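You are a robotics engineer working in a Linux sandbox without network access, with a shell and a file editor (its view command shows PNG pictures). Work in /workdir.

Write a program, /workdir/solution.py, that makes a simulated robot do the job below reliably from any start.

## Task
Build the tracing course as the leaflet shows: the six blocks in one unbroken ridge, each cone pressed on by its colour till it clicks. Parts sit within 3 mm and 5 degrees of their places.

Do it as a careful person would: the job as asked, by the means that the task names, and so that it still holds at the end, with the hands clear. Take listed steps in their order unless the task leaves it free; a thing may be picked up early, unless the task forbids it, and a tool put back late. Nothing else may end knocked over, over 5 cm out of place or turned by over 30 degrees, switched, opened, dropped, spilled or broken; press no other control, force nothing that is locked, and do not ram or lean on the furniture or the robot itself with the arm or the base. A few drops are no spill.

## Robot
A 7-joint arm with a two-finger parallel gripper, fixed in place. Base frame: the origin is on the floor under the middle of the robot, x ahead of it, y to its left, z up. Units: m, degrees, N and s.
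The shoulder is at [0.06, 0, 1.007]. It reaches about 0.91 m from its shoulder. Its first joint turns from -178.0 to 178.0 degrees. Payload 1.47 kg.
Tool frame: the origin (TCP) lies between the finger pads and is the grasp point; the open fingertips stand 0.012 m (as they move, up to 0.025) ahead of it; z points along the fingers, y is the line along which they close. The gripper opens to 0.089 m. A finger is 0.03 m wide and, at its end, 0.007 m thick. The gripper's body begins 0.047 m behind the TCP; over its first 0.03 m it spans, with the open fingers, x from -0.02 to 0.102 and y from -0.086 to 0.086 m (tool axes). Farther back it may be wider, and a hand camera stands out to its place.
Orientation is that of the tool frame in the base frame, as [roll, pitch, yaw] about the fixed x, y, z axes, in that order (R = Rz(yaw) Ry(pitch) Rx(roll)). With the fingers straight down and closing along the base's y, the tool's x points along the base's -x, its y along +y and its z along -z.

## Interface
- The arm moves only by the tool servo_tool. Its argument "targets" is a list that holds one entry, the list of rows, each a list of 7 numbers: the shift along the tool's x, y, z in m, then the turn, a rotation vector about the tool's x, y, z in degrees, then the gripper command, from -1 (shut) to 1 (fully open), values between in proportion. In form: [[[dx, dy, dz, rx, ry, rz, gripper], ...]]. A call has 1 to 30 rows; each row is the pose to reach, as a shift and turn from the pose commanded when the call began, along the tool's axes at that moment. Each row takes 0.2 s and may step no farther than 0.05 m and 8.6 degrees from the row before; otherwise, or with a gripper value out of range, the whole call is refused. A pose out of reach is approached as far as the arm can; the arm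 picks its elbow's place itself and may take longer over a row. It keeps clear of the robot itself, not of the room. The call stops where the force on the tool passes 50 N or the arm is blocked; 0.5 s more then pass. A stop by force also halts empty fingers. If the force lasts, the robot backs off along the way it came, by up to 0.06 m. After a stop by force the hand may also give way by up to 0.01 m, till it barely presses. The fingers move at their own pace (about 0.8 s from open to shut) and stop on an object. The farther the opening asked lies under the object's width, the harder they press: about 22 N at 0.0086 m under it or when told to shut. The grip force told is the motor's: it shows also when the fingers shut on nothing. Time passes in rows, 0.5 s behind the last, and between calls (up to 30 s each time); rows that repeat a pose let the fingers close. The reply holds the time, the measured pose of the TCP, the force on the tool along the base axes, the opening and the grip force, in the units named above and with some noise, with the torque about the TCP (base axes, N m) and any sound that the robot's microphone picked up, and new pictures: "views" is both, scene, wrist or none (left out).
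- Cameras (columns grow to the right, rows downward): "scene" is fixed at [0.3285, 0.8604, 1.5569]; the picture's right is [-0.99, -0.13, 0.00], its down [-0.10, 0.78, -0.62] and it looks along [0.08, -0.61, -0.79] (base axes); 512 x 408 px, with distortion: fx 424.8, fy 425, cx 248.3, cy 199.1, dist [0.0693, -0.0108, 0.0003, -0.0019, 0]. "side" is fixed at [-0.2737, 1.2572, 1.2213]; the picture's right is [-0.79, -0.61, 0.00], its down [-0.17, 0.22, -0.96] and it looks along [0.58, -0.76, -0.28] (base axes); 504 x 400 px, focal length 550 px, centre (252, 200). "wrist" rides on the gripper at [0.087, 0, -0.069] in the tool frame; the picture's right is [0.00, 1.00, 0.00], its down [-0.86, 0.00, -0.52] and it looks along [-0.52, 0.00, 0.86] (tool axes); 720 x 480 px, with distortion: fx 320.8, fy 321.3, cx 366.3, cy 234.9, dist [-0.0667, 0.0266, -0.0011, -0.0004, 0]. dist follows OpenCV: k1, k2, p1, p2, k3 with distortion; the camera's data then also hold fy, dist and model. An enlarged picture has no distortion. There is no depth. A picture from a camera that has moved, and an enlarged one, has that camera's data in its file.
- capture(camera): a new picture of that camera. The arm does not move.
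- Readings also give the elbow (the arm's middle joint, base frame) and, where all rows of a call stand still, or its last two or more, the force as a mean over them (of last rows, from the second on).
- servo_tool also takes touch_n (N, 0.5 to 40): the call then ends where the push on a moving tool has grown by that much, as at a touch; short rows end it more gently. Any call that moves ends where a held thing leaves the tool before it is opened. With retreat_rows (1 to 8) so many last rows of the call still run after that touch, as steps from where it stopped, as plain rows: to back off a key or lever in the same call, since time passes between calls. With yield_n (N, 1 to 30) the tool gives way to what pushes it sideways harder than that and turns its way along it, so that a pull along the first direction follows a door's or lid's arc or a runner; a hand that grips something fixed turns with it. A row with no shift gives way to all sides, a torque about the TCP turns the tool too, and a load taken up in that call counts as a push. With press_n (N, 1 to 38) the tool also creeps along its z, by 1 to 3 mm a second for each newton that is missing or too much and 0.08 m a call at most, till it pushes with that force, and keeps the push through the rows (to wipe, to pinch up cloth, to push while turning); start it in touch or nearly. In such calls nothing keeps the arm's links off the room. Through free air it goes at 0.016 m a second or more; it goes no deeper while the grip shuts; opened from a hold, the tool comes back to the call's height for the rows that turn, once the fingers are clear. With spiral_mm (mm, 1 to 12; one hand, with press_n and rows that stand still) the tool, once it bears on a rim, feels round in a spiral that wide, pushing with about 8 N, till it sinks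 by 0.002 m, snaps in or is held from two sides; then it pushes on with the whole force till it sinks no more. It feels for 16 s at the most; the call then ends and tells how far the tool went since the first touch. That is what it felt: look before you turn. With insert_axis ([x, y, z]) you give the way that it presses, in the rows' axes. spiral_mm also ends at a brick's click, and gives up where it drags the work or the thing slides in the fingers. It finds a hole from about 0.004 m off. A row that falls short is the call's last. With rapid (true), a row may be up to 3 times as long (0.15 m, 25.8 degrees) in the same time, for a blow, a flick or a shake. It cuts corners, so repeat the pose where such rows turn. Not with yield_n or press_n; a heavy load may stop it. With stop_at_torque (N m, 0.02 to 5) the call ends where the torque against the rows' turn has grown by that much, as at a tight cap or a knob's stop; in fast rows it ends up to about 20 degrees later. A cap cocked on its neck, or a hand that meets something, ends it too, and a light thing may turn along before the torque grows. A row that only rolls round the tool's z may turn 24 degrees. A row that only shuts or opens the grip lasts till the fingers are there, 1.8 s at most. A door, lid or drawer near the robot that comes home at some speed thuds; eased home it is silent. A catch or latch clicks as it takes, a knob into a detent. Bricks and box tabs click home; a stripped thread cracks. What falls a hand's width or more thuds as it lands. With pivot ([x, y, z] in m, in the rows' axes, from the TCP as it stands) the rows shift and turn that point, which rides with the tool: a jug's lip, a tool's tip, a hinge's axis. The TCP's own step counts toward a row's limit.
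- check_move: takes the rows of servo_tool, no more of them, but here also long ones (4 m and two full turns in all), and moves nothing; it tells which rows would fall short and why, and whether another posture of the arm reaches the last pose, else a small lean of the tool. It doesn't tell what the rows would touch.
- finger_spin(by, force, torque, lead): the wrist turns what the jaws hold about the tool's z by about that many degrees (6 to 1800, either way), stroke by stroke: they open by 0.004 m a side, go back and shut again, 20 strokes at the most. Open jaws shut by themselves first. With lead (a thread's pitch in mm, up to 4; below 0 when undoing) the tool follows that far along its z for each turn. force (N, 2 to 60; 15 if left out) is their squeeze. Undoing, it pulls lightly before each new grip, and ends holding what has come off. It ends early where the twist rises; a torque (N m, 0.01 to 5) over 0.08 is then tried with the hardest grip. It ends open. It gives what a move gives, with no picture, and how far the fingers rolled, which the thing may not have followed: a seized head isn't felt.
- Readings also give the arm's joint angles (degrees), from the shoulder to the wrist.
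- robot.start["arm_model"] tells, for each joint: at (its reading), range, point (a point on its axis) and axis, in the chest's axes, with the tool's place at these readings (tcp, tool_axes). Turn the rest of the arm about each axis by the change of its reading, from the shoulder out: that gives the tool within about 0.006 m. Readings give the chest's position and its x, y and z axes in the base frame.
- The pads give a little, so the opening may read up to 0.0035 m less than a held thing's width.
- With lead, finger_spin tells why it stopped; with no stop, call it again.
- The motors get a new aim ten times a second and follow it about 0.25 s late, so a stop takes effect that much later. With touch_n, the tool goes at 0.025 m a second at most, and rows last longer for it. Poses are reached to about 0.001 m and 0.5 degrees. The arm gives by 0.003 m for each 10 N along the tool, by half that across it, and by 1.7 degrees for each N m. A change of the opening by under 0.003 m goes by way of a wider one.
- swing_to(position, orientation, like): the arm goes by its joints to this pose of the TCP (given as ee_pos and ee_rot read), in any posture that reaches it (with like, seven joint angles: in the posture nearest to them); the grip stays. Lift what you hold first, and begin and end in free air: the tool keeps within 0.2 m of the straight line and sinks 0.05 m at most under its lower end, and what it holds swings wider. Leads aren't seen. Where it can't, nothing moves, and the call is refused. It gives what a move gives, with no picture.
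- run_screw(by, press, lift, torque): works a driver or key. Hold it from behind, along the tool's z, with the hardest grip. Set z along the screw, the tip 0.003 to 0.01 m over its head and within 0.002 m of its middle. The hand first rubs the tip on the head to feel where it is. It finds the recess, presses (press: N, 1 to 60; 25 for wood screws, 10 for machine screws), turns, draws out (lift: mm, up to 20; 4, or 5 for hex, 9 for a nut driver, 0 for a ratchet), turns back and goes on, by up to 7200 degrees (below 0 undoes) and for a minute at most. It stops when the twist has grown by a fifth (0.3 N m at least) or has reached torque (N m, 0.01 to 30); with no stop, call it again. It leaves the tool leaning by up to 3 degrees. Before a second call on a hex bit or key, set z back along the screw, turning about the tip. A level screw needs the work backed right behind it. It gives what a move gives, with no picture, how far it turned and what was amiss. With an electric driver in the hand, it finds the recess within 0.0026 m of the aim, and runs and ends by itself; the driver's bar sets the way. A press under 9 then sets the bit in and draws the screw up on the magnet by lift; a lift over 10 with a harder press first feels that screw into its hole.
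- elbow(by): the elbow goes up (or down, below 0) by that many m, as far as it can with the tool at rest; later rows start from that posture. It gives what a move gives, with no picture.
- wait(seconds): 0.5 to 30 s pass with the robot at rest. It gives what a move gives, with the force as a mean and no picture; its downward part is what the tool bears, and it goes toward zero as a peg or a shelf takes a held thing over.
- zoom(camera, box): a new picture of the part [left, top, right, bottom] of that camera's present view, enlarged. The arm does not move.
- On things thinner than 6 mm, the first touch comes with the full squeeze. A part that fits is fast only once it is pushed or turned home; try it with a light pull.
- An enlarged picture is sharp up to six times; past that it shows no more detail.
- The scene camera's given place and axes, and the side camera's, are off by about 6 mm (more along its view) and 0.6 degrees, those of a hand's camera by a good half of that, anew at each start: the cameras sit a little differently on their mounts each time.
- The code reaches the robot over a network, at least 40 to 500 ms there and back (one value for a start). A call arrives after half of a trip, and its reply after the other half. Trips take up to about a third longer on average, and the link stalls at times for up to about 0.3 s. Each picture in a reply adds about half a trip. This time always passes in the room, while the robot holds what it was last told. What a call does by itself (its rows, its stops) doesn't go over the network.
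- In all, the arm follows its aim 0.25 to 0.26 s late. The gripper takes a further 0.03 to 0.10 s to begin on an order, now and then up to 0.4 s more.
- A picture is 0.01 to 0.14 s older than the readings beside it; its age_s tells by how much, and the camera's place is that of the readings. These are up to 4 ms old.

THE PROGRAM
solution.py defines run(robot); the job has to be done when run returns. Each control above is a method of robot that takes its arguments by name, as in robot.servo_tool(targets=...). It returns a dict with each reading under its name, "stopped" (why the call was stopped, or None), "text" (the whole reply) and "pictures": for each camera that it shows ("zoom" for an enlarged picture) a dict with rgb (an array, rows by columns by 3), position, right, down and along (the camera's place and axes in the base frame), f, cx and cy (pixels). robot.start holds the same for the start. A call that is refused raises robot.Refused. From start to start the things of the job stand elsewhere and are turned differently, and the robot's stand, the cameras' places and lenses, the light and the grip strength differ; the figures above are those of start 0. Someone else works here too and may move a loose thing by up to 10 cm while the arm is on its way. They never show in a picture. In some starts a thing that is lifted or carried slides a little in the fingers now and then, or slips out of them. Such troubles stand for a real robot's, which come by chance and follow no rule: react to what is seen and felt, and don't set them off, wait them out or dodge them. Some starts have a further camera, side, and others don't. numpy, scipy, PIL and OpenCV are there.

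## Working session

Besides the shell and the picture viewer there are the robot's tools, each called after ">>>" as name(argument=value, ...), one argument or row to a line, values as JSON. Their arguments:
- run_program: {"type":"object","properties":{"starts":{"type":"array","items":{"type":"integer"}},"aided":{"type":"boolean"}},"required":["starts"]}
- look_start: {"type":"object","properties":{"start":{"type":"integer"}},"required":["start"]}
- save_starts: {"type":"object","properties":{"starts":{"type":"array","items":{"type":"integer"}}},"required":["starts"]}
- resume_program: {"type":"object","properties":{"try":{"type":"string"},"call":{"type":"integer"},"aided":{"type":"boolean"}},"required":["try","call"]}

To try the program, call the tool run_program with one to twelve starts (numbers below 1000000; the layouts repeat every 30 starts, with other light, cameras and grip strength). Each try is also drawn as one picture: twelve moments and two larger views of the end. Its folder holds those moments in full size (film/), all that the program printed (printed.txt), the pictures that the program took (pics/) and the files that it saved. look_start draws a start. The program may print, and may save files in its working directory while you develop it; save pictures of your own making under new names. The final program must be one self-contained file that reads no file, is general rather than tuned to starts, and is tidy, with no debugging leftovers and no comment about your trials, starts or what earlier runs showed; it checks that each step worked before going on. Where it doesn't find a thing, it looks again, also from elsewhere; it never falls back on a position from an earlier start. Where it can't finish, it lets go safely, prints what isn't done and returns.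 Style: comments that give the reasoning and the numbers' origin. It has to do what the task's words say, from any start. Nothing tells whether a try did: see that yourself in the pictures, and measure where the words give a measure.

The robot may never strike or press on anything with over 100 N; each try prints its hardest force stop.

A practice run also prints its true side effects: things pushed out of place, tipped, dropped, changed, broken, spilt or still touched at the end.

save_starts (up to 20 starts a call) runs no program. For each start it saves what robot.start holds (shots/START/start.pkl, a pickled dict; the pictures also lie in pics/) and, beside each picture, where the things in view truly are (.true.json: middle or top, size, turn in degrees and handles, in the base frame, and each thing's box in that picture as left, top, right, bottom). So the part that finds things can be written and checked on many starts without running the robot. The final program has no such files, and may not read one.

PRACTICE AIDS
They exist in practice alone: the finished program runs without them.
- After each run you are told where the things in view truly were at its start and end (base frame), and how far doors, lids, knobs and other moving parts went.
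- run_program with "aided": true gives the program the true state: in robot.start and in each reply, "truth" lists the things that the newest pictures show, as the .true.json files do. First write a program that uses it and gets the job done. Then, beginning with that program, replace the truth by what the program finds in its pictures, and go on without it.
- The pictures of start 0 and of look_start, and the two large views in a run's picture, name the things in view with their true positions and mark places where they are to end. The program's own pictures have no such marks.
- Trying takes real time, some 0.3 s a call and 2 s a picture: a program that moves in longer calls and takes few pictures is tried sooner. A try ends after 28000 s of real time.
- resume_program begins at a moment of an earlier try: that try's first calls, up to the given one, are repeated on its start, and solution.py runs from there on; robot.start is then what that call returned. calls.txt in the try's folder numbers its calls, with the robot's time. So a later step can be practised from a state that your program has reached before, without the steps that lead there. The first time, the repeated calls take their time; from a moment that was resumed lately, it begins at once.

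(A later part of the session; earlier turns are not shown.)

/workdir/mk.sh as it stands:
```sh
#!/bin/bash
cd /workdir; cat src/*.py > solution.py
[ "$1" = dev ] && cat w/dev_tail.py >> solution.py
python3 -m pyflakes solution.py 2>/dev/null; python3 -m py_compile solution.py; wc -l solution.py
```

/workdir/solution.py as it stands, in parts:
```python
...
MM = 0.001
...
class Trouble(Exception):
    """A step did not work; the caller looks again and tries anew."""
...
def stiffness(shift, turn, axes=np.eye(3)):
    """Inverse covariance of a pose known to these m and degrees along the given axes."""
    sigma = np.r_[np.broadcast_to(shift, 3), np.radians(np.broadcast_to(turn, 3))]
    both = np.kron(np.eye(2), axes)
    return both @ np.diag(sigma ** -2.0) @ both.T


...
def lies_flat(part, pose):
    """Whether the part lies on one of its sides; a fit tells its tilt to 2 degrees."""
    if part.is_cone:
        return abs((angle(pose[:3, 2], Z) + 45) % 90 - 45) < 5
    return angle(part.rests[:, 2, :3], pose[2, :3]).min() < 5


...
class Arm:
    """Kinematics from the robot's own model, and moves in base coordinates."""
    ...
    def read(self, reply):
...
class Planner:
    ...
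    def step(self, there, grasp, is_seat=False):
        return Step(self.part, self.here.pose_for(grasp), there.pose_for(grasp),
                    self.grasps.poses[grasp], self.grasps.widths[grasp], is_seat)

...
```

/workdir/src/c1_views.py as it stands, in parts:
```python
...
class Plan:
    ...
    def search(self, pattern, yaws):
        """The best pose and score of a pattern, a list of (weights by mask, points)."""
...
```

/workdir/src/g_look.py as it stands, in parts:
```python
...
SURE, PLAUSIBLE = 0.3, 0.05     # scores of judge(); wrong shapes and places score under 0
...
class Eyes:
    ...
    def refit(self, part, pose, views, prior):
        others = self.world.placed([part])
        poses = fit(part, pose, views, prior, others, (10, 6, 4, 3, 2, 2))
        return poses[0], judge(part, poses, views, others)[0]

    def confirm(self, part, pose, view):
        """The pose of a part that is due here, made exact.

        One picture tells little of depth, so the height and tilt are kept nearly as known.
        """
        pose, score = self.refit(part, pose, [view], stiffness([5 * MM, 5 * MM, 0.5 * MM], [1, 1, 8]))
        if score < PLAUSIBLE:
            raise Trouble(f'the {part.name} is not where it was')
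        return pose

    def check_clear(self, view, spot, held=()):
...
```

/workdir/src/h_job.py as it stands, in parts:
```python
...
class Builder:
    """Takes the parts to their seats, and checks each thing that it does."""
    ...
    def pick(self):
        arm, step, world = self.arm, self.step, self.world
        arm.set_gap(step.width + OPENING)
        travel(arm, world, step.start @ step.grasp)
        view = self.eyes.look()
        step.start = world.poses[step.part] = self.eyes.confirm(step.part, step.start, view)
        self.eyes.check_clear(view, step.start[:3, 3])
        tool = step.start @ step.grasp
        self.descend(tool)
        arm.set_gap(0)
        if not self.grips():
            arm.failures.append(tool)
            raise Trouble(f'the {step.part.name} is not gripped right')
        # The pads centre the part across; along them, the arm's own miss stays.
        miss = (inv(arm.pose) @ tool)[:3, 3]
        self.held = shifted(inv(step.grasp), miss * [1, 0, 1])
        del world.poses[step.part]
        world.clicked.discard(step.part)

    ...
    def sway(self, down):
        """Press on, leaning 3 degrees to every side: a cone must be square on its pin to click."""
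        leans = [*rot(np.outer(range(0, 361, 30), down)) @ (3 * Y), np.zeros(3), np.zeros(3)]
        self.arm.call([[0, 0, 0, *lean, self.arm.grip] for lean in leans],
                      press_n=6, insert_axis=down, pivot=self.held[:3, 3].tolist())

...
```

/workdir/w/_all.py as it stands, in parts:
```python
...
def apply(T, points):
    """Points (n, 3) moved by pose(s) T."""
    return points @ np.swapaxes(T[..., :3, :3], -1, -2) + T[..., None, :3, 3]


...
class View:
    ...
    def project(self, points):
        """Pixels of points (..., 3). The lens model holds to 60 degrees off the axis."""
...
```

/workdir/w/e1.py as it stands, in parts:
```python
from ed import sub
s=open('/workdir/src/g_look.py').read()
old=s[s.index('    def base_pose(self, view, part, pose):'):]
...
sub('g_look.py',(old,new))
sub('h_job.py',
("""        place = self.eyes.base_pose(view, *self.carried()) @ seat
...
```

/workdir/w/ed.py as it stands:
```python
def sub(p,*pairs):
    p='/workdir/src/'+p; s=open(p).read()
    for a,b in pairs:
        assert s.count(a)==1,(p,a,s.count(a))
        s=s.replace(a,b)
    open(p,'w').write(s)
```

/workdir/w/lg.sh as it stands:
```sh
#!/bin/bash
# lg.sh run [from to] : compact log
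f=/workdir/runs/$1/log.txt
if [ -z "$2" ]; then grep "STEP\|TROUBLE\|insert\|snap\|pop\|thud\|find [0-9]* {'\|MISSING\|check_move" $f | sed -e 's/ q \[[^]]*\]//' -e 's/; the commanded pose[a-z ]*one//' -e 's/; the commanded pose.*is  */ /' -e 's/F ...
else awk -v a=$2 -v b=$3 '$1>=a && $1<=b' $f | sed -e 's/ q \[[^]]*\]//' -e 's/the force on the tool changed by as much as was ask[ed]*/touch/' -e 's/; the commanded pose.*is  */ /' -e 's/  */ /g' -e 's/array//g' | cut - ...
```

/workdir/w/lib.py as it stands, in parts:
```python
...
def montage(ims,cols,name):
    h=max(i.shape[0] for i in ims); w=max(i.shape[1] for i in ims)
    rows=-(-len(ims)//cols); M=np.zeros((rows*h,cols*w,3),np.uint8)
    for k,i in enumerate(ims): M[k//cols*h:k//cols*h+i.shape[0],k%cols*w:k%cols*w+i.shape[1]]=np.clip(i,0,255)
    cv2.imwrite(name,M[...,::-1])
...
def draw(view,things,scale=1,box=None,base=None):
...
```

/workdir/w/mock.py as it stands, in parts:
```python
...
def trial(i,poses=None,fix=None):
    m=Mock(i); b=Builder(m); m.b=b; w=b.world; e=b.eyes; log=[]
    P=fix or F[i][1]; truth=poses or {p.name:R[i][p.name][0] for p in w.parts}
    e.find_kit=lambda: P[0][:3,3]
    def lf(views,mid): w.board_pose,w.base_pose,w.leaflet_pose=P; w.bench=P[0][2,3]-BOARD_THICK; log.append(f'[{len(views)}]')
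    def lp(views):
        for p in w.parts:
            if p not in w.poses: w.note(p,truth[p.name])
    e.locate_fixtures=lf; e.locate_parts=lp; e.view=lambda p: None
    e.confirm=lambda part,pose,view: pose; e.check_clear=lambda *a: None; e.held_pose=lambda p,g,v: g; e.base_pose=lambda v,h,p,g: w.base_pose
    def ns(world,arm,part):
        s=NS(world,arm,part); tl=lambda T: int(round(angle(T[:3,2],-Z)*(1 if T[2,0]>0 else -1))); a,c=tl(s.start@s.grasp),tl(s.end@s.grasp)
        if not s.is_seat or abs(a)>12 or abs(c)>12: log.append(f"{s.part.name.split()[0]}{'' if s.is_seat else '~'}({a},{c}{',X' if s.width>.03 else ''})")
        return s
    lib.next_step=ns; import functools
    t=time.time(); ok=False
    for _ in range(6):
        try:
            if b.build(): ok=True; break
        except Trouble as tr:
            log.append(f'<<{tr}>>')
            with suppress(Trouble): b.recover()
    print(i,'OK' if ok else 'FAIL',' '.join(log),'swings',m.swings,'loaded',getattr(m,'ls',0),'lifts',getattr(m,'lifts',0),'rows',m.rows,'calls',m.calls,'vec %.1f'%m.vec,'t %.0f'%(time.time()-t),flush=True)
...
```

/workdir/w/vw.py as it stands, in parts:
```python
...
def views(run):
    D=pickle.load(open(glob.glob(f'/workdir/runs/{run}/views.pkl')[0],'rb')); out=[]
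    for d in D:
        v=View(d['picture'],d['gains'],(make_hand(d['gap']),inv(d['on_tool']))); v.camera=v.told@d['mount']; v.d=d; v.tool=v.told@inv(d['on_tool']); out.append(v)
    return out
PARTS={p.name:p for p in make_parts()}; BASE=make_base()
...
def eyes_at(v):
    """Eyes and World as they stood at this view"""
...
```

```bash
cd /workdir/w && python3 - <<'E'
from ed import sub
sub('g_look.py',("""    def confirm(self, part, pose, view):
        \"\"\"The pose of a part that is due here, made exact.

        One picture tells little of depth, so the height and tilt are kept nearly as known.
        \"\"\"
        pose, score = self.refit(part, pose, [view], stiffness([5 * MM, 5 * MM, 0.5 * MM], [1, 1, 8]))
        if score < PLAUSIBLE:
            raise Trouble(f'the {part.name} is not where it was')
        return pose
""","""    def confirm(self, part, pose, view, keep_flat=False):
        \"\"\"The pose of a part that is due here, made exact.

        One picture tells little of depth, so the height and tilt are kept nearly as known.
        A side in shade can tilt the fit all the same, which keep_flat undoes.
        \"\"\"
        shift = [5 * MM, 5 * MM, 0.5 * MM]
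        found, score = self.refit(part, pose, [view], stiffness(shift, [1, 1, 8]))
        if score < PLAUSIBLE:
            raise Trouble(f'the {part.name} is not where it was')
        if keep_flat and lies_flat(part, pose) and not lies_flat(part, found):
            found, _ = self.refit(part, pose, [view], stiffness(shift, [0.1, 0.1, 8]))
        return found
"""))
sub('h_job.py',("self.eyes.confirm(step.part, step.start, view)","self.eyes.confirm(step.part, step.start, view, keep_flat=True)"))
E
cd .. && awk 'length>110{print FILENAME": "FNR": "length}' src/*.py; sed -i 's/e.confirm=lambda part,pose,view: pose/e.confirm=lambda part,pose,view,**k: pose/' w/mock.py; ./mk.sh dev; cat >> solution.py <<'E'
_stay = Arm.stay
def stay(self, rows, **o):
    _stay(self, rows, **o)
_ins2 = Builder.insert
def _forced(self, place):
    r = _ins2(self, place)
    if r and self.step.part.is_cone:
        down = (-place[:3, 2] @ self.arm.pose[:3, :3]).tolist(); self.sway(down); self.arm.stay(5, press_n=1, insert_axis=down)
    return r
Builder.insert = _forced
E
```

```text
2066 solution.py
```

>>> run_program(
  starts=[83,53],
  aided=true,
)

```text
start 83: the program ran to its end; ended at 584 s after 272 calls; force stops 0; side effects: none; picture: runs/038_start83/film.png
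truly, at the start (base frame, m): course base middle [0.098, -0.343, 0.759], turned 16.0 degrees; ramp block middle [0.103, -0.172, 0.751], turned 50.0 degrees; arch block middle [0.342, -0.455, 0.775], turned -172.0 degrees; step block middle [0.433, -0.174, 0.765], turned -98.0 degrees; hollow block middle [0.102, -0.496, 0.751], turned 120.0 degrees; peak block middle [0.32, -0.292, 0.781], turned -14.0 degrees; wave block middle [0.271, -0.453, 0.769], turned -55.0 degrees; start cone middle [0.426, -0.337, 0.774], turned 38.0 degrees; finish cone middle [0.207, -0.163, 0.762], turned -111.0 degrees; course kit board middle [0.3, -0.35, 0.746], turned 180.0 degrees; course leaflet middle [0.338, -0.672, 0.873], turned -173.0 degrees
truly, at the end (base frame, m): course base middle [0.098, -0.342, 0.759], turned 15.0 degrees; ramp block middle [0.012, -0.364, 0.772], turned 15.0 degrees; arch block middle [0.045, -0.355, 0.779], turned 15.0 degrees; step block middle [0.079, -0.346, 0.784], turned 15.0 degrees; hollow block middle [0.113, -0.337, 0.786], turned 15.0 degrees; peak block middle [0.147, -0.328, 0.792], turned 15.0 degrees; wave block middle [0.181, -0.319, 0.781], turned 15.0 degrees; start cone middle [-0.022, -0.373, 0.775], turned -141.0 degrees; finish cone middle [0.215, -0.311, 0.789], turned 160.0 degrees; course kit board middle [0.3, -0.35, 0.746], turned 180.0 degrees
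Looking again: the ramp block is not gripped right.
All parts are in place.
t 582.9 cpu 61 steps 11

start 53: the program ran to its end; ended at 427 s after 247 calls; force stops 0; side effects: none; picture: runs/038_start53/film.png
truly, at the start (base frame, m): course base middle [0.098, -0.343, 0.759], turned 16.0 degrees; ramp block middle [0.103, -0.172, 0.751], turned 50.0 degrees; arch block middle [0.342, -0.455, 0.775], turned -172.0 degrees; step block middle [0.433, -0.174, 0.765], turned -98.0 degrees; hollow block middle [0.102, -0.496, 0.751], turned 120.0 degrees; peak block middle [0.32, -0.292, 0.781], turned -14.0 degrees; wave block middle [0.271, -0.453, 0.769], turned -55.0 degrees; start cone middle [0.426, -0.337, 0.774], turned 38.0 degrees; finish cone middle [0.207, -0.163, 0.762], turned -111.0 degrees; course kit board middle [0.3, -0.35, 0.746], turned 180.0 degrees
truly, at the end (base frame, m): course base middle [0.097, -0.343, 0.759], turned 16.0 degrees; ramp block middle [0.012, -0.367, 0.772], turned 16.0 degrees; arch block middle [0.045, -0.357, 0.779], turned 16.0 degrees; step block middle [0.079, -0.347, 0.784], turned 16.0 degrees; hollow block middle [0.112, -0.338, 0.786], turned 16.0 degrees; peak block middle [0.146, -0.328, 0.792], turned 16.0 degrees; wave block middle [0.18, -0.319, 0.781], turned 16.0 degrees; start cone middle [-0.022, -0.377, 0.775], turned -154.0 degrees; finish cone middle [0.214, -0.309, 0.789], turned -13.0 degrees; course kit board middle [0.3, -0.35, 0.746], turned 180.0 degrees
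All parts are in place.
t 426.4 cpu 41 steps 10
```

```bash
cd /workdir && grep -H "pivot" runs/038_*/log.txt | sed -e 's/ q \[[^]]*\]//' -e "s/'pivot': [^}]*//" -e 's/  */ /g' | cut -c1-200; ./w/lg.sh 038_start83 70 112 | grep -v judge | cut -c1-165; ./w/lg.sh 038_start83 | grep "STEP ramp\|TROUB"; echo; ./w/lg.sh 038_start53 72 112 | grep "confirm\|held\|insert\|servo 2 " | cut -c1-165
```

```text
runs/038_start53/log.txt: 359.2 #203 servo 15 {'press_n': 6, } [ -27.8 -378.4 784.4] F [0.6 2.1 4.7] gap 0.0188 L 0 0 miss [-0.7 -0.1 -1.1] 0.4 
runs/038_start53/log.txt: 398.8 #225 servo 15 {'press_n': 6, } [ 218.7 -307.6 800.9] F [-0.8 -0.6 6.7] gap 0.0191 L 0 0 miss [ 0.6 -0.4 -1. ] 0.2 
runs/038_start83/log.txt: 487.9 #225 servo 15 {'press_n': 6, } [ -24.4 -377.9 782.7] F [-2.1 0. 5. ] gap 0.0189 L 0 0 miss [-0.4 -0.2 -0.5] 0.7 
runs/038_start83/log.txt: 547.0 #250 servo 15 {'press_n': 6, } [ 219.8 -309.3 801.6] F [ 0.8 -0.5 4.7] gap 0.0189 L 0 0 miss [ 1.2 -1.9 0.3] 0.5 
 71.0 #29 servo 6 [ 114.8 -182.9 869.9] F [1. 0.7 0.2] gap 0.044 L 95 0 miss [-0.9 -1.2 0.3] 0.1 
 72.8 #30 servo 2 [ 114.8 -183. 869.9] F [-0. -0. 0.1] gap 0.0002 L 0 0 miss [ 0. -0.1 0. ] 0.0 
 78.2 #32 servo 19 [ 184. -370.4 1058.4] F [ 0.3 -0.1 1. ] gap 0.0002 L 274 131 miss [ 1.8 -0.2 -0.4] 0.2 
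 83.0 #35 servo 13 [ 318.7 -468.5 1059.1] F [-0.3 0.6 0.1] gap 0.0002 L 168 90 miss [-1.8 -0.9 0.3] 0.4 
 86.8 #38 servo 8 [ 269.4 -326.2 1168.9] F [-0.5 -0.6 -0.8] gap 0.0002 L 186 53 miss [-0.3 0.9 0.1] 0.4 
 90.7 #41 servo 9 [ 419.2 -326. 1057.7] F [-0.1 0.5 0.5] gap 0.0002 L 185 53 miss [ 1.4 3.3 -1.1] 0.3 
 95.5 #44 servo 13 [ 278.4 -235. 1059. ] F [-0.1 -0.6 -0.5] gap 0.0002 L 168 90 miss [-1.2 -3. 0.2] 0.3 
 95.5 view 6
 95.5 view 7
 95.5 view 8
 95.5 view 9
 95.5 view 10
 95.5 find 5 {'ramp': (0.89, 0.62), 'arch': (1.61, 0.65), 'step': (0.87, 0.77), 'holl': (0.7, 0.45), 'peak': (1.52, 0.54), 'wave': (1.53, 0.3), 'gree': (0.7, 1.28), 
 95.5 find 5 {} cpu 0
 95.5 survey ramp block False err [1. 1.5 0.7] tilt 90/90
 95.5 survey arch block False err [-0.5 0.1 -0.3] tilt 0/0
 95.5 survey step block False err [ 0.7 -0.8 0.4] tilt 0/0
 95.5 survey hollow block False err [-0.3 1.3 1.2] tilt 90/90
 95.5 survey peak block False err [0.2 0. 0. ] tilt 0/0
 95.5 survey wave block False err [-0.6 0.4 0.4] tilt 0/0
 95.5 survey green cone False err [ 0.1 -0.4 -0.7] tilt 0/0
 95.5 survey red cone False err [ 1. 0.5 -0.1] tilt 0/0
 95.5 STEP ramp block park -20 -20 34
 30.3 STEP ramp block park -20 -20 34
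 67.0 TROUBLE the ramp block is not gripped right
 95.5 STEP ramp block park -20 -20 34
 146.2 STEP ramp block seat 70 -19 34

 80.1 confirm ramp block moved [-0.8 0.8 0.8] [ 0. 0. -0.1] err [-0.5 -0. 2.4] tilt 90/90
 88.7 #46 servo 2 [ 158.3 -440.2 782.7] F [ 0. -0. -0.1] gap 0.0346 L 0 0 miss [-0.1 0. 0. ] 0.0 
 95.2 held (([-2.2, 0.5, -0.1]), ([ 0.5, -0.3, -0.4]), 'err [-0.7 -0.7 1.3] tilt 4/4')
 99.2 held (([-0.1, -0.1, 0.2]), ([0.1, 0.1, 0.1]), 'err [-0.4 -0.2 1.1] tilt 4/4')
 104.0 insert True rel [-0.2 -0.8 -0. ] [ 0.1 0.1 -0. ]
 105.6 #56 servo 2 [ 16.2 -384.9 788.8] F [ 0.2 -0.8 0.2] gap 0.0444 L 0 0 miss [-0.4 1.2 -0.1] 0.0 
 107.5 confirm ramp block moved [-0.5 0.6 -0.1] [ 0.6 0.6 -0.5] err [-1.4 0.7 0.7] tilt 3/3
 109.6 #59 servo 2 [ 14.1 -385.6 869.5] F [ 0.1 0.2 -0.1] gap 0.0323 L 0 0 miss [ 0.1 0.4 -0.1] 0.1 
```

```bash
cd /workdir && ./w/lg.sh 038_start83 30 69 | grep -v "judge\|survey\|view" | cut -c1-165; ./w/lg.sh 038_start83 146 185 | grep "confirm\|held\|insert" | cut -c1-165; grep -m1 -A12 "STEP ramp" runs/037_start83/log.txt | grep "confirm\|servo 2 " | cut -c1-140;  grep "servo 2 " runs/03[378]_start83/log.txt runs/03[78]_start53/log.txt | awk '$2>55 && $2<70' | cut -c1-120
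cd w && export OMP_NUM_THREADS=1 && cat > t45.py <<'E'
from vw import *
V=views('038_start83')
for i in 5,6,10: print(i,V[i].d['truth']['ramp block'])
v=V[5]; part=PARTS['ramp block']; prior=v.d['poses']['ramp block']; e=eyes_at(v); e=e[0] if isinstance(e,tuple) else e
p=[p for p in e.world.parts if p.name=='ramp block'][0]; r=e.confirm(p,prior,v,True)
c=v.project(apply(prior,part.centre[None]))[0].astype(int); box=(c[0]-60,c[1]-60,c[0]+60,c[1]+60)
montage([draw(v,[(part,prior)],4,box),draw(v,[(part,r)],4,box)],2,'m.png')
E
python3 t45.py
```

```text
 30.3 #17 servo 13 [ 211.1 -344.6 1059.4] F [ 1.6 1.1 -0.5] gap 0.0 L 171 90 miss [-0.3 -0.8 1.9] 0.2 
 30.3 find 5 {'ramp': (0.83, 0.34), 'arch': (1.55, 0.6), 'step': (0.81, 0.51), 'holl': (0.6, 0.41), 'peak': (1.41, 0.5), 'wave': (1.47, 0.22), 'gree': (0.72, 1.34), 
 30.3 find 5 {} cpu 0
 30.3 STEP ramp block park -20 -20 34
 49.0 #19 servo 2 [ 211.3 -344.7 1059.4] F [-0. 0.1 -0. ] gap 0.0437 L 0 0 miss [ 0.2 -0.1 0. ] 0.1 
 54.7 #21 servo 21 [ 112.6 -180.6 870.1] F [-0.4 0.3 0.1] gap 0.0437 L 269 149 miss [-2. 0.2 0.7] 0.5 
 56.3 #22 elbow 0 {'by': 0.3} [ 112.6 -180.8 870.2] F [-0.4 -0.3 -1.1] gap 0.0437 
 56.3 confirm ramp block moved [-0.9 -0.4 0.3] [ 0.9 1.1 -1.3] err [-0. 0.1 2.2] tilt 89/90
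 60.8 #24 servo 14 {'touch_n': 4} [ 115.6 -180.9 813.1] F [ 1.3 -0.2 0.4] gap 0.0437 L 56 2 miss [ 1.4 0.6 -0.6] 0.4 
 63.3 #25 servo 8 {'touch_n': 4} [ 113.4 -181.9 787.2] F [ 0.1 -0.1 -0.2] gap 0.0437 L 27 0 miss [-0.8 -0.4 1.5] 0.2 
 65.2 #26 servo 5 {'touch_n': 4} [ 115.6 -182.1 774.2] F [-1. -0.5 -0.3] gap 0.0437 L 11 0 miss [ 1.5 -0.6 -1.5] 0.2 
 67.0 #27 servo 2 [ 115.5 -181.9 774.2] F [ 0.2 0. -0.3] gap 0.0 L 0 0 miss [-0.1 0.2 0. ] 0.0 
 67.0 TROUBLE the ramp block is not gripped right
 68.9 #28 servo 2 [ 115.5 -181.9 774.2] F [-0.1 0. -0. ] gap 0.044 L 0 0 miss [0. 0. 0.] 0.0 
 151.5 confirm ramp block moved [ 3.9 1.1 -0.2] [-0.4 1.1 -0.7] err [-0.2 0.5 0.9] tilt 89/90
 168.0 held (([-1. , 1. , 0.2]), ([0.3, 0.4, 0.1]), 'err [-1.4 -0.4 0.2] tilt 4/4')
 173.1 held (([-0.1, 0. , 0.2]), ([0.2, 0.4, 0.2]), 'err [-1.1 0.7 0. ] tilt 4/4')
 181.2 insert True rel [-0.6 0.2 0.4] [0.5 0.1 0.1]
 184.8 confirm ramp block moved [0.1 0.7 0. ] [0.4 0.6 0. ] err [-1. 0.7 -0.4] tilt 3/3
  50.3 #19 servo 2  [ 211.  -343.7 1059.9] F [ 0.1 -0.1  0.2] gap 0.0436 q [-46 -20 -16 120  -8  81 129] L 0 0 miss [-0.8  0.   0.1] 0.1  
  57.8    confirm ramp block moved [-1.1 -0.4  0.3] [ 1.1  1.4 -1.3] err [0.  0.2 2.2] tilt 88/90
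  68.4 #27 servo 2  [ 115.1 -182.2  774.4] F [-0.4 -0.1 -0.1] gap 0.0346 q [-58 -14  -8 168 -15  47 -12] L 0 0 miss [-0.1  0.   0. ] 0.6  
  69.9 #28 servo 2  [ 116.6 -181.4  795.5] F [-0.1 -0.1  0.8] gap 0.0346 q [-58 -20  -8 167 -14  53 -13] L 19 0 miss [1.5 0.8 1.6] 0.0  
runs/033_start83/log.txt:  68.9 #27 servo 2  [ 115.1 -181.8  774. ] F [-0.3 -0.1 -0. ] gap 0.034 q [-58 -14  -8 168 -14 
runs/037_start83/log.txt:  68.4 #27 servo 2  [ 115.1 -182.2  774.4] F [-0.4 -0.1 -0.1] gap 0.0346 q [-58 -14  -8 168 -15
runs/037_start83/log.txt:  69.9 #28 servo 2  [ 116.6 -181.4  795.5] F [-0.1 -0.1  0.8] gap 0.0346 q [-58 -20  -8 167 -14
runs/038_start83/log.txt:  67.0 #27 servo 2  [ 115.5 -181.9  774.2] F [ 0.2  0.  -0.3] gap 0.0 q [-53 -14 -13 168 -17  4
runs/038_start83/log.txt:  68.9 #28 servo 2  [ 115.5 -181.9  774.2] F [-0.1  0.  -0. ] gap 0.044 q [-53 -14 -13 168 -17 
runs/037_start53/log.txt:  61.8 #29 servo 2  [ 113.9 -181.1  776.8] F [-0.2 -0.1  0.1] gap 0.0341 q [-39 -17 -30 168 -23
runs/037_start53/log.txt:  63.0 #30 servo 2  [ 114.5 -181.2  796.6] F [-0.4  0.1 -0.6] gap 0.0341 q [-39 -22 -29 167 -23
runs/038_start53/log.txt:  60.0 #29 servo 2  [ 113.5 -181.   775.4] F [-0.2 -0.1  0.2] gap 0.0341 q [-40 -17 -29 168 -22
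runs/038_start53/log.txt:  61.2 #30 servo 2  [ 113.5 -181.   795.7] F [-0.4  0.1 -0.6] gap 0.0341 q [-40 -22 -28 167 -22
5 {'name': 'ramp block', 'centre': [0.103, -0.172, 0.751], 'size': [0.034, 0.022, 0.034], 'yaw': 50.0, 'tilt': 90, 'foot_top_z': [0.74, 0.762]}
6 {'name': 'ramp block', 'centre': [0.042, -0.19, 0.751], 'size': [0.034, 0.022, 0.034], 'yaw': 56.0, 'tilt': 90, 'foot_top_z': [0.74, 0.762]}
10 {'name': 'ramp block', 'centre': [0.042, -0.19, 0.751], 'size': [0.034, 0.022, 0.034], 'yaw': 56.0, 'tilt': 90, 'foot_top_z': [0.74, 0.762]}
```

View /workdir/w/m.png

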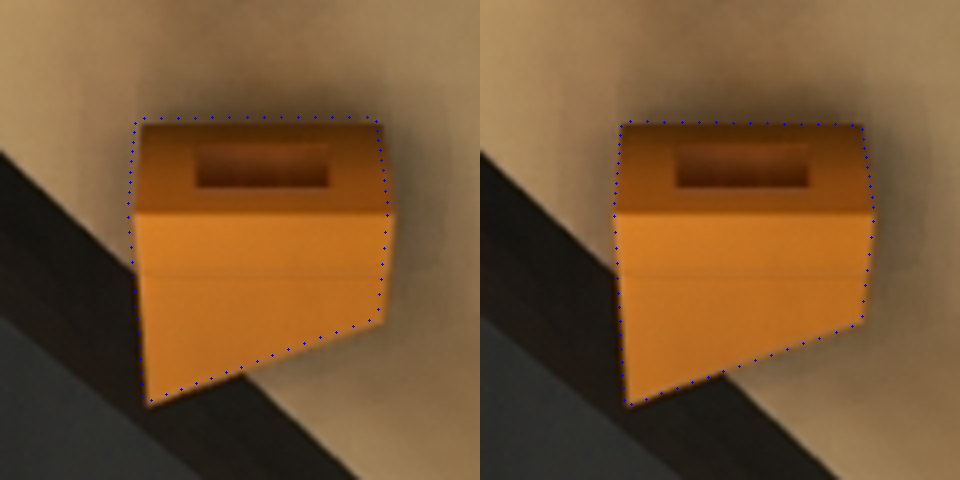

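```bash
cd /workdir && ./mk.sh && cp solution.py w/final_v1.py && python3 - <<'E'
import ast,re,collections,tokenize,io
s=open('solution.py').read(); T=ast.parse(s)
names=collections.Counter(t.string for t in tokenize.generate_tokens(io.StringIO(s).readline) if t.type==tokenize.NAME)
defs=[n.name for n in ast.walk(T) if isinstance(n,(ast.FunctionDef,ast.ClassDef))]
defs+=[t.id for n in ast.walk(T) if isinstance(n,ast.Assign) for x in n.targets for t in ast.walk(x) if isinstance(t,ast.Name)]
defs+=[a.asname or a.name for n in ast.walk(T) if isinstance(n,(ast.Import,ast.ImportFrom)) for a in n.names]
print('used once:',sorted({d for d in defs if names[d]<2}))
print('max line',max(map(len,s.split('\n'))))
for i,l in enumerate(s.split('\n'),1):
    if re.search(r'truth|open\(|pickle|\.save|imwrite|TODO|debug|trial|earlier|layout|practi|sleep',l,re.I) or 'print(' in l: print(i,l)
E
cat src/c1_views.py | head -170
```

```text
1988 solution.py
used once: ['BASE_FEET']
max line 110
1982             print(f'Looking again: {trouble}.')
1986         print('Giving up, without a last look at the course.')
1988     print(f'Not in place: {", ".join(left)}.' if left else 'All parts are in place.')


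# ---------------------------------------------------------------- pictures

FAR_OUT = -1000.0       # the pixel of a point that is well out of view


def chroma(rgb):
    """log(R/G) and log(G/B): shade changes neither. The 4 tames the grain in the dark."""
    log = np.log(rgb + 4.0)
    return log[..., 0] - log[..., 1], log[..., 1] - log[..., 2]


def white_balance(rgb):
    """Gains that give the bench's wood the colour it has under neutral light."""
    u, v = chroma(rgb)
    wood = (u > 0) & (v > 0.15) & (abs(u + v - 0.75) < 0.45) & (rgb[..., 1] > 70)
    if wood.mean() < 0.02:
        return np.ones(3)
    return np.exp([0.2 - np.median(u[wood]), 0, np.median(v[wood]) - 0.37]) * (
        150 / np.median(rgb[wood][:, 1]))


class View:
    """A white-balanced picture, its colour masks and its camera."""

    def __init__(self, picture, gains, hand=None):
        self.rgb = (picture['rgb'] * gains).astype(np.float32)
        axes = np.transpose([picture['right'], picture['down'], picture['along']])
        self.told = frame(Rotation.from_matrix(axes).as_matrix(), picture['position'])
        self.camera = self.told     # calibration puts the true pose here
        self.f = np.array([picture['f'], picture.get('fy', picture['f'])])
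        self.centre = np.array([picture['cx'], picture['cy']])
        self.dist = picture.get('dist', np.zeros(5))
        self.size = np.array(self.rgb.shape[1::-1])
        self.hand = hand            # the hand's shape and its pose in the told camera's frame
        soft = cv2.GaussianBlur(self.rgb, (0, 0), 0.7)
        (u, v), light = chroma(soft), soft[..., 1]
        grey = (abs(u) < 0.25) & (abs(v) < 0.17)
        self.glare = picture['rgb'][..., 0] > 245       # red is clipped, so u tells nothing
        self.masks = {              # u + v is under 0.75 on wood and over 0.95 on a block
            'orange': (v > 0.53) & (self.glare | (u > 0.18) & (u + v > 0.83)),
            'green': (u < -0.27) & (v > 0.1),
            'red': (u > 0.55) & (v < 0.53),
            'wood': (abs(u - 0.2) < 0.13) & (abs(v - 0.37) < 0.15),
            'blue': grey & (u < -0.07) & (light > 95),
            'dark': grey & (u > -0.09) & (light < 125),
            'white': grey & (u > -0.03) & (light > 130)}
        # Surely a part: the board's brown side in shade reaches a u + v of 1.
        self.vivid = (self.masks['orange'] & (u + v > 1.1)) | self.masks['green'] | self.masks['red']

    def local(self, points):
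        return (points - self.camera[:3, 3]) @ self.camera[:3, :3]

    def project(self, points):
        """Pixels of points (..., 3). The lens model holds to 60 degrees off the axis."""
        q = self.local(points)
        xy = q[..., :2] / np.maximum(q[..., 2:], 1e-4)
        r2 = np.sum(xy ** 2, -1, keepdims=True)
        k1, k2, p1, p2 = self.dist[:4]
        p = np.array([p2, p1])
        bent = xy * (1 + k1 * r2 + k2 * r2 ** 2 + 2 * xy @ p[:, None]) + r2 * p
        return np.where(r2 < 3, bent * self.f + self.centre, FAR_OUT)

    def contains(self, pixels, margin=0):
        return np.all((pixels >= margin) & (pixels <= self.size - 1 - margin), -1)

    def cover(self, things, grow=0):
        """Mask of the pixels that these (shape, pose) pairs cover."""
        mask = np.zeros(self.size[::-1], np.uint8)
        for shape, pose in things:
            for corners in shape.pieces:
                points = apply(pose, corners)
                pixels = self.project(points)
                if (pixels == FAR_OUT).any():       # cut off at the rim of the view
                    pixels = self.project(np.linspace(points, points[:, None], 12).reshape(-1, 3))
                    pixels = pixels[pixels[:, 0] != FAR_OUT]
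                if len(pixels) > 2:
                    hull = cv2.convexHull(np.int32(np.round(pixels * 16)))
                    cv2.fillConvexPoly(mask, hull, 1, shift=4)
        return cv2.dilate(mask, np.ones((2 * grow + 1,) * 2, np.uint8)) > 0

    def fingers(self):
        return [(self.hand[0], self.told @ self.hand[1])] if self.hand else []


def sample(image, pixels, border=0.0):
    """Bilinear values of an image at pixels (..., 2)."""
    count = pixels[..., 0].size
    padded = np.zeros((count // 1024 + 1, 1024, 2), np.float32)     # remap takes 2-d maps
    padded.reshape(-1, 2)[:count] = pixels.reshape(-1, 2)
    values = cv2.remap(image.astype(np.float32, copy=False), padded, None, cv2.INTER_LINEAR,
                       borderMode=cv2.BORDER_CONSTANT, borderValue=border)
    return values.reshape((-1,) + image.shape[2:])[:count].reshape(
        pixels.shape[:-1] + image.shape[2:])


class Plan:
    """The views' masks laid onto a level square and averaged, for finding flat things."""

    def __init__(self, views, middle, half, cell):
        ticks = np.arange(-half, half + cell / 2, cell)
        self.points = (grid(ticks, ticks, [0]) + middle).reshape(len(ticks), len(ticks), 3)
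        self.cell, self.maps, seen = cell, {}, 1e-3
        for view in views:
            pixels = view.project(self.points)
            clear = ~view.cover(view.fingers(), 12)
            seen = seen + sample(clear, pixels)
            for name, mask in view.masks.items():
                self.maps[name] = self.maps.get(name, 0) + sample(mask & clear, pixels)
        self.maps = {name: np.float32(total / seen) for name, total in self.maps.items()}

    def search(self, pattern, yaws):
        """The best pose and score of a pattern, a list of (weights by mask, points)."""
        reach = int(max(norm(points).max() for _, points in pattern) / self.cell) + 2
        layers = [sum(weight * self.maps[name] for name, weight in weights.items())
                  for weights, _ in pattern]
        best = None, -np.inf
        for yaw in yaws:
            score = 0
            for layer, (_, points) in zip(layers, pattern):
                cells = np.round(points @ rot(yaw * Z)[:2, :2].T / self.cell).astype(int) + reach
                kernel = np.zeros((2 * reach + 1,) * 2, np.float32)
                np.add.at(kernel, tuple(cells.T), 1 / len(cells))
                score = score + cv2.filter2D(layer, -1, kernel, borderType=cv2.BORDER_CONSTANT)
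            at = np.unravel_index(score.argmax(), score.shape)
            if score[at] > best[1]:
                best = flat(*self.points[at], yaw), float(score[at])
        return best


def area(length, width, x=0.0, y=0.0, rim=None):
    """Points that fill a rectangle or, with rim, a band that wide round it."""
    half = np.array([length, width]) / 2
    points = grid(*[np.arange(-h + MM, h, 2 * MM) for h in half + (rim or 0)])
    return (points[np.any(abs(points) > half, 1)] if rim else points) + [x, y]


def search_board(plan):
    """Blue-grey with wood all round; the floor, of like colour, has no such rim."""
    return plan.search([({'blue': 0.5, 'wood': -0.5}, area(BOARD_LENGTH, BOARD_WIDTH)),
                        ({'wood': 0.5}, area(BOARD_LENGTH, BOARD_WIDTH, rim=30 * MM))],
                       np.arange(0, 180, 4))


def search_base(plan):
    """A dark bar, maybe with blocks on, a green and a red patch, and no more dark round it."""
    return plan.search([({'dark': 0.6, 'orange': 0.3}, area(BASE_LENGTH, BASE_WIDTH)),
                        ({'dark': -0.6}, area(BASE_LENGTH, BASE_WIDTH, rim=16 * MM)),
                        ({'green': 0.2}, area(22 * MM, 14 * MM, -PIN_X, -22 * MM)),
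                        ({'red': 0.2}, area(22 * MM, 14 * MM, PIN_X, -22 * MM))],
                       np.arange(0, 360, 3))


def search_leaflet(plan, heading):
    """The sheet's foot: paper behind it, none before it, and wood past both ends.

    It faces whoever looks at the kit along heading; the bench's front edge, with the
    pale floor beyond it, would face the other way.
    """
    ends = [area(30 * MM, 30 * MM, side * (LEAFLET_WIDTH / 2 + 25 * MM)) for side in (-1, 1)]
    return plan.search([({'white': 0.6, 'wood': -0.3}, area(LEAFLET_WIDTH, 24 * MM, y=12 * MM)),
                        ({'white': -0.3, 'wood': 0.2}, area(LEAFLET_WIDTH, 24 * MM, y=-12 * MM)),
                        ({'wood': 0.1}, ends[0]), ({'wood': 0.1}, ends[1])],
                       heading - 90 + np.arange(-88, 90, 4))
```

>>> run_program(
  starts=[1200,1231,1262,1293,1324,1355,1386,1417,1448,1479],
)

```text
start 1200: the program ran to its end; ended at 485 s after 262 calls; force stops 0; side effects: none; picture: runs/039_start1200/film.png
truly, at the start (base frame, m): course base middle [0.436, 0.131, 0.751], turned 6.0 degrees; ramp block middle [0.248, 0.218, 0.769], turned -143.0 degrees; arch block middle [0.505, 0.392, 0.775], turned -82.0 degrees; step block middle [0.326, 0.582, 0.754], turned 93.0 degrees; hollow block middle [0.483, 0.206, 0.777], turned 18.0 degrees; peak block middle [0.251, 0.378, 0.781], turned 66.0 degrees; wave block middle [0.521, 0.274, 0.769], turned 17.0 degrees; start cone middle [0.542, 0.545, 0.762], turned -115.0 degrees; finish cone middle [0.412, 0.278, 0.774], turned -16.0 degrees; course kit board middle [0.4, 0.35, 0.746], turned -90.0 degrees; green t-shirt middle [0.59, -0.193, 0.765]
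truly, at the end (base frame, m): course base middle [0.436, 0.131, 0.751], turned 6.0 degrees; ramp block middle [0.349, 0.122, 0.769], turned 6.0 degrees; arch block middle [0.383, 0.125, 0.775], turned 6.0 degrees; step block middle [0.418, 0.129, 0.777], turned 5.0 degrees; hollow block middle [0.453, 0.132, 0.777], turned 5.0 degrees; peak block middle [0.488, 0.136, 0.781], turned 5.0 degrees; wave block middle [0.523, 0.14, 0.769], turned 6.0 degrees; start cone middle [0.313, 0.119, 0.774], turned -20.0 degrees; finish cone middle [0.558, 0.143, 0.774], turned 108.0 degrees; course kit board middle [0.4, 0.35, 0.746], turned -90.0 degrees; course leaflet middle [0.719, 0.387, 0.873], turned -99.0 degrees
Looking again: the step block has slipped.
All parts are in place.

start 1231: the program ran to its end; ended at 603 s after 284 calls; force stops 0; side effects: none; picture: runs/039_start1231/film.png
truly, at the start (base frame, m): course base middle [0.497, 0.405, 0.763], turned -94.0 degrees; ramp block middle [0.34, 0.289, 0.769], turned -67.0 degrees; arch block middle [0.605, 0.439, 0.775], turned -86.0 degrees; step block middle [0.394, 0.619, 0.751], turned -65.0 degrees; hollow block middle [0.639, 0.317, 0.777], turned -57.0 degrees; peak block middle [0.364, 0.478, 0.781], turned 91.0 degrees; wave block middle [0.674, 0.362, 0.757], turned 91.0 degrees; start cone middle [0.564, 0.504, 0.774], turned 158.0 degrees; finish cone middle [0.346, 0.357, 0.774], turned 85.0 degrees
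truly, at the end (base frame, m): course base middle [0.498, 0.405, 0.763], turned -94.0 degrees; ramp block middle [0.504, 0.493, 0.781], turned -95.0 degrees; arch block middle [0.501, 0.458, 0.787], turned -94.0 degrees; step block middle [0.499, 0.423, 0.789], turned -94.0 degrees; hollow block middle [0.496, 0.388, 0.789], turned -95.0 degrees; peak block middle [0.494, 0.353, 0.793], turned -94.0 degrees; wave block middle [0.491, 0.318, 0.781], turned -94.0 degrees; start cone middle [0.507, 0.528, 0.786], turned -112.0 degrees; finish cone middle [0.488, 0.283, 0.786], turned 152.0 degrees; course kit board middle [0.498, 0.405, 0.746], turned -94.0 degrees
Looking again: the step block is not gripped right.
All parts are in place.

start 1262: the program ran to its end; ended at 359 s after 205 calls; force stops 0; side effects: none; picture: runs/039_start1262/film.png
truly, at the start (base frame, m): course base middle [0.477, 0.529, 0.762], turned 95.0 degrees; ramp block middle [0.424, 0.205, 0.757], turned 176.0 degrees; arch block middle [0.56, 0.457, 0.775], turned -80.0 degrees; step block middle [0.357, 0.545, 0.777], turned -82.0 degrees; hollow block middle [0.518, 0.207, 0.765], turned 161.0 degrees; peak block middle [0.386, 0.488, 0.781], turned -17.0 degrees; wave block middle [0.606, 0.292, 0.769], turned 112.0 degrees; start cone middle [0.579, 0.537, 0.774], turned 136.0 degrees; finish cone middle [0.31, 0.364, 0.774], turned 40.0 degrees; course kit board middle [0.456, 0.412, 0.746], turned -88.0 degrees
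truly, at the end (base frame, m): course base middle [0.476, 0.529, 0.762], turned 94.0 degrees; ramp block middle [0.483, 0.442, 0.781], turned 95.0 degrees; arch block middle [0.481, 0.477, 0.786], turned 94.0 degrees; step block middle [0.478, 0.512, 0.788], turned 94.0 degrees; hollow block middle [0.475, 0.547, 0.787], turned 94.0 degrees; peak block middle [0.472, 0.582, 0.791], turned 94.0 degrees; wave block middle [0.47, 0.617, 0.778], turned 94.0 degrees; start cone middle [0.486, 0.407, 0.786], turned -159.0 degrees; finish cone middle [0.467, 0.652, 0.783], turned -54.0 degrees; course kit board middle [0.456, 0.412, 0.746], turned -88.0 degrees
All parts are in place.

start 1293: the program ran to its end; ended at 602 s after 315 calls; force stops 0; side effects: none; picture: runs/039_start1293/film.png
truly, at the start (base frame, m): course base middle [0.289, -0.36, 0.763], turned 178.0 degrees; ramp block middle [0.083, -0.337, 0.757], turned 60.0 degrees; arch block middle [0.327, -0.467, 0.775], turned -174.0 degrees; step block middle [0.356, -0.424, 0.777], turned -168.0 degrees; hollow block middle [0.174, -0.5, 0.777], turned 14.0 degrees; peak block middle [0.335, -0.254, 0.781], turned 4.0 degrees; wave block middle [0.253, -0.5, 0.769], turned 58.0 degrees; start cone middle [0.485, -0.456, 0.749], turned 78.0 degrees; finish cone middle [0.221, -0.224, 0.774], turned -17.0 degrees; course kit board middle [0.289, -0.36, 0.746], turned 178.0 degrees; yellow plug middle [0.677, -0.427, 0.746], turned -101.0 degrees; yellow plug middle [0.677, -0.462, 0.746], turned -132.0 degrees
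truly, at the end (base frame, m): course base middle [0.289, -0.36, 0.763], turned 178.0 degrees; ramp block middle [0.377, -0.364, 0.781], turned 178.0 degrees; arch block middle [0.342, -0.362, 0.787], turned 178.0 degrees; step block middle [0.306, -0.361, 0.789], turned 178.0 degrees; hollow block middle [0.272, -0.36, 0.789], turned 178.0 degrees; peak block middle [0.237, -0.358, 0.793], turned 178.0 degrees; wave block middle [0.202, -0.356, 0.781], turned 178.0 degrees; start cone middle [0.412, -0.365, 0.786], turned -12.0 degrees; finish cone middle [0.166, -0.355, 0.786], turned -135.0 degrees; course kit board middle [0.289, -0.36, 0.746], turned 178.0 degrees; course leaflet middle [0.335, -0.649, 0.873], turned -176.0 degrees
Looking again: stopped in row 21: the held thing left the tool; the commanded pose is now the measured one.
Looking again: stopped in row 21: the held thing left the tool; the commanded pose is now the measured one.
All parts are in place.

start 1324: the program ran to its end; ended at 495 s after 264 calls; force stops 0; side effects: none; picture: runs/039_start1324/film.png
truly, at the start (base frame, m): course base middle [0.35, -0.35, 0.763], turned -180.0 degrees; ramp block middle [0.159, -0.312, 0.751], turned -93.0 degrees; arch block middle [0.392, -0.455, 0.775], turned -172.0 degrees; step block middle [0.572, -0.335, 0.751], turned 131.0 degrees; hollow block middle [0.162, -0.487, 0.77], turned 177.0 degrees; peak block middle [0.392, -0.242, 0.781], turned 6.0 degrees; wave block middle [0.254, -0.492, 0.769], turned -60.0 degrees; start cone middle [0.459, -0.438, 0.774], turned 97.0 degrees; finish cone middle [0.316, -0.2, 0.774], turned 0.0 degrees; course kit board middle [0.35, -0.35, 0.746], turned -180.0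 degrees
truly, at the end (base frame, m): course base middle [0.35, -0.35, 0.763], turned 180.0 degrees; ramp block middle [0.438, -0.35, 0.781], turned 180.0 degrees; arch block middle [0.403, -0.35, 0.787], turned -180.0 degrees; step block middle [0.368, -0.35, 0.789], turned 179.0 degrees; hollow block middle [0.333, -0.35, 0.789], turned -179.0 degrees; peak block middle [0.298, -0.35, 0.793], turned -180.0 degrees; wave block middle [0.263, -0.35, 0.781], turned -180.0 degrees; start cone middle [0.473, -0.35, 0.786], turned 148.0 degrees; finish cone middle [0.227, -0.35, 0.786], turned -20.0 degrees; course kit board middle [0.35, -0.35, 0.746], turned -180.0 degrees; course leaflet middle [0.428, -0.655, 0.873], turned -175.0 degrees
All parts are in place.

start 1355: the program ran to its end; ended at 499 s after 285 calls; force stops 0; side effects: none; picture: runs/039_start1355/film.png
truly, at the start (base frame, m): course base middle [0.573, -0.348, 0.762], turned 5.0 degrees; ramp block middle [0.302, -0.299, 0.751], turned -83.0 degrees; arch block middle [0.542, -0.455, 0.775], turned -172.0 degrees; step block middle [0.662, -0.247, 0.777], turned 178.0 degrees; hollow block middle [0.296, -0.463, 0.765], turned 157.0 degrees; peak block middle [0.528, -0.173, 0.769], turned 155.0 degrees; wave block middle [0.422, -0.455, 0.769], turned 25.0 degrees; start cone middle [0.635, -0.528, 0.749], turned 1.0 degrees; finish cone middle [0.422, -0.211, 0.774], turned -134.0 degrees; course kit board middle [0.5, -0.35, 0.746], turned -180.0 degrees
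truly, at the end (base frame, m): course base middle [0.573, -0.348, 0.762], turned 5.0 degrees; ramp block middle [0.486, -0.356, 0.781], turned 6.0 degrees; arch block middle [0.521, -0.353, 0.786], turned 5.0 degrees; step block middle [0.556, -0.35, 0.788], turned 6.0 degrees; hollow block middle [0.59, -0.346, 0.788], turned 5.0 degrees; peak block middle [0.625, -0.343, 0.791], turned 5.0 degrees; wave block middle [0.66, -0.34, 0.779], turned 6.0 degrees; start cone middle [0.451, -0.359, 0.786], turned 38.0 degrees; finish cone middle [0.696, -0.337, 0.784], turned -38.0 degrees; course kit board middle [0.5, -0.35, 0.746], turned 180.0 degrees
Looking again: stopped in row 8: the held thing left the tool; the commanded pose is now the measured one.
All parts are in place.

start 1386: the program ran to its end; ended at 552 s after 262 calls; force stops 0; side effects: none; picture: runs/039_start1386/film.png
truly, at the start (base frame, m): course base middle [0.356, -0.353, 0.763], turned -180.0 degrees; ramp block middle [0.152, -0.306, 0.751], turned -90.0 degrees; arch block middle [0.398, -0.458, 0.775], turned -172.0 degrees; step block middle [0.492, -0.175, 0.751], turned -76.0 degrees; hollow block middle [0.134, -0.392, 0.765], turned -144.0 degrees; peak block middle [0.442, -0.252, 0.781], turned -82.0 degrees; wave block middle [0.295, -0.489, 0.769], turned -104.0 degrees; start cone middle [0.479, -0.451, 0.774], turned -101.0 degrees; finish cone middle [0.336, -0.271, 0.774], turned -163.0 degrees; course kit board middle [0.356, -0.353, 0.746], turned -180.0 degrees; course leaflet middle [0.338, -0.66, 0.873], turned 180.0 degrees
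truly, at the end (base frame, m): course base middle [0.355, -0.353, 0.763], turned -180.0 degrees; ramp block middle [0.443, -0.353, 0.781], turned -179.0 degrees; arch block middle [0.408, -0.353, 0.787], turned -180.0 degrees; step block middle [0.373, -0.353, 0.789], turned 180.0 degrees; hollow block middle [0.338, -0.353, 0.789], turned 180.0 degrees; peak block middle [0.303, -0.353, 0.793], turned 180.0 degrees; wave block middle [0.268, -0.353, 0.781], turned -180.0 degrees; start cone middle [0.478, -0.353, 0.786], turned -48.0 degrees; finish cone middle [0.232, -0.354, 0.786], turned -77.0 degrees; course kit board middle [0.356, -0.353, 0.746], turned -180.0 degrees; course leaflet middle [0.338, -0.66, 0.873], turned 180.0 degrees
All parts are in place.

start 1417: the program ran to its end; ended at 405 s after 230 calls; force stops 0; side effects: none; picture: runs/039_start1417/film.png
truly, at the start (base frame, m): course base middle [0.474, 0.256, 0.761], turned -85.0 degrees; ramp block middle [0.342, 0.281, 0.769], turned -44.0 degrees; arch block middle [0.598, 0.45, 0.775], turned -81.0 degrees; step block middle [0.415, 0.565, 0.777], turned 15.0 degrees; hollow block middle [0.566, 0.29, 0.777], turned -34.0 degrees; peak block middle [0.311, 0.497, 0.773], turned 161.0 degrees; wave block middle [0.6, 0.366, 0.769], turned -93.0 degrees; start cone middle [0.521, 0.52, 0.774], turned 61.0 degrees; finish cone middle [0.357, 0.357, 0.774], turned 94.0 degrees; course kit board middle [0.494, 0.405, 0.746], turned -89.0 degrees
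truly, at the end (base frame, m): course base middle [0.474, 0.255, 0.761], turned -85.0 degrees; ramp block middle [0.467, 0.342, 0.781], turned -85.0 degrees; arch block middle [0.47, 0.307, 0.786], turned -85.0 degrees; step block middle [0.473, 0.272, 0.787], turned -85.0 degrees; hollow block middle [0.476, 0.238, 0.787], turned -85.0 degrees; peak block middle [0.479, 0.203, 0.79], turned -85.0 degrees; wave block middle [0.482, 0.168, 0.778], turned -85.0 degrees; start cone middle [0.464, 0.377, 0.786], turned 150.0 degrees; finish cone middle [0.485, 0.132, 0.782], turned 173.0 degrees; course kit board middle [0.494, 0.405, 0.746], turned -89.0 degrees; course leaflet middle [0.811, 0.403, 0.873], turned -85.0 degrees
All parts are in place.

start 1448: the program ran to its end; ended at 444 s after 244 calls; force stops 0; side effects: none; picture: runs/039_start1448/film.png
truly, at the start (base frame, m): course base middle [0.437, -0.328, 0.762], turned 9.0 degrees; ramp block middle [0.287, -0.174, 0.757], turned -91.0 degrees; arch block middle [0.392, -0.455, 0.775], turned -172.0 degrees; step block middle [0.462, -0.224, 0.777], turned 58.0 degrees; hollow block middle [0.259, -0.397, 0.777], turned 61.0 degrees; peak block middle [0.375, -0.203, 0.781], turned 113.0 degrees; wave block middle [0.331, -0.53, 0.751], turned -26.0 degrees; start cone middle [0.509, -0.43, 0.774], turned -25.0 degrees; finish cone middle [0.322, -0.206, 0.774], turned -170.0 degrees; course kit board middle [0.35, -0.35, 0.746], turned -180.0 degrees
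truly, at the end (base frame, m): course base middle [0.437, -0.328, 0.762], turned 9.0 degrees; ramp block middle [0.351, -0.341, 0.781], turned 9.0 degrees; arch block middle [0.386, -0.336, 0.786], turned 9.0 degrees; step block middle [0.421, -0.331, 0.788], turned 9.0 degrees; hollow block middle [0.455, -0.325, 0.788], turned 9.0 degrees; peak block middle [0.49, -0.319, 0.791], turned 9.0 degrees; wave block middle [0.524, -0.314, 0.779], turned 9.0 degrees; start cone middle [0.316, -0.347, 0.786], turned -123.0 degrees; finish cone middle [0.559, -0.309, 0.784], turned 23.0 degrees; course kit board middle [0.35, -0.35, 0.746], turned -180.0 degrees
All parts are in place.

start 1479: the program ran to its end; ended at 347 s after 206 calls; force stops 0; side effects: none; picture: runs/039_start1479/film.png
truly, at the start (base frame, m): course base middle [0.457, 0.415, 0.763], turned -76.0 degrees; ramp block middle [0.349, 0.235, 0.757], turned 171.0 degrees; arch block middle [0.563, 0.496, 0.775], turned -83.0 degrees; step block middle [0.355, 0.578, 0.777], turned -97.0 degrees; hollow block middle [0.603, 0.339, 0.777], turned 7.0 degrees; peak block middle [0.253, 0.494, 0.757], turned -170.0 degrees; wave block middle [0.601, 0.416, 0.769], turned -103.0 degrees; start cone middle [0.491, 0.585, 0.774], turned -146.0 degrees; finish cone middle [0.278, 0.385, 0.762], turned -27.0 degrees; course kit board middle [0.458, 0.456, 0.746], turned -91.0 degrees; course leaflet middle [0.734, 0.483, 0.873], turned -90.0 degrees
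truly, at the end (base frame, m): course base middle [0.457, 0.415, 0.763], turned -76.0 degrees; ramp block middle [0.435, 0.5, 0.781], turned -75.0 degrees; arch block middle [0.443, 0.466, 0.787], turned -75.0 degrees; step block middle [0.453, 0.432, 0.789], turned -75.0 degrees; hollow block middle [0.461, 0.398, 0.789], turned -76.0 degrees; peak block middle [0.47, 0.364, 0.793], turned -76.0 degrees; wave block middle [0.478, 0.33, 0.781], turned -76.0 degrees; start cone middle [0.426, 0.534, 0.786], turned -93.0 degrees; finish cone middle [0.487, 0.296, 0.786], turned 94.0 degrees; course kit board middle [0.458, 0.456, 0.746], turned -91.0 degrees; course leaflet middle [0.734, 0.483, 0.873], turned -90.0 degrees
All parts are in place.
```

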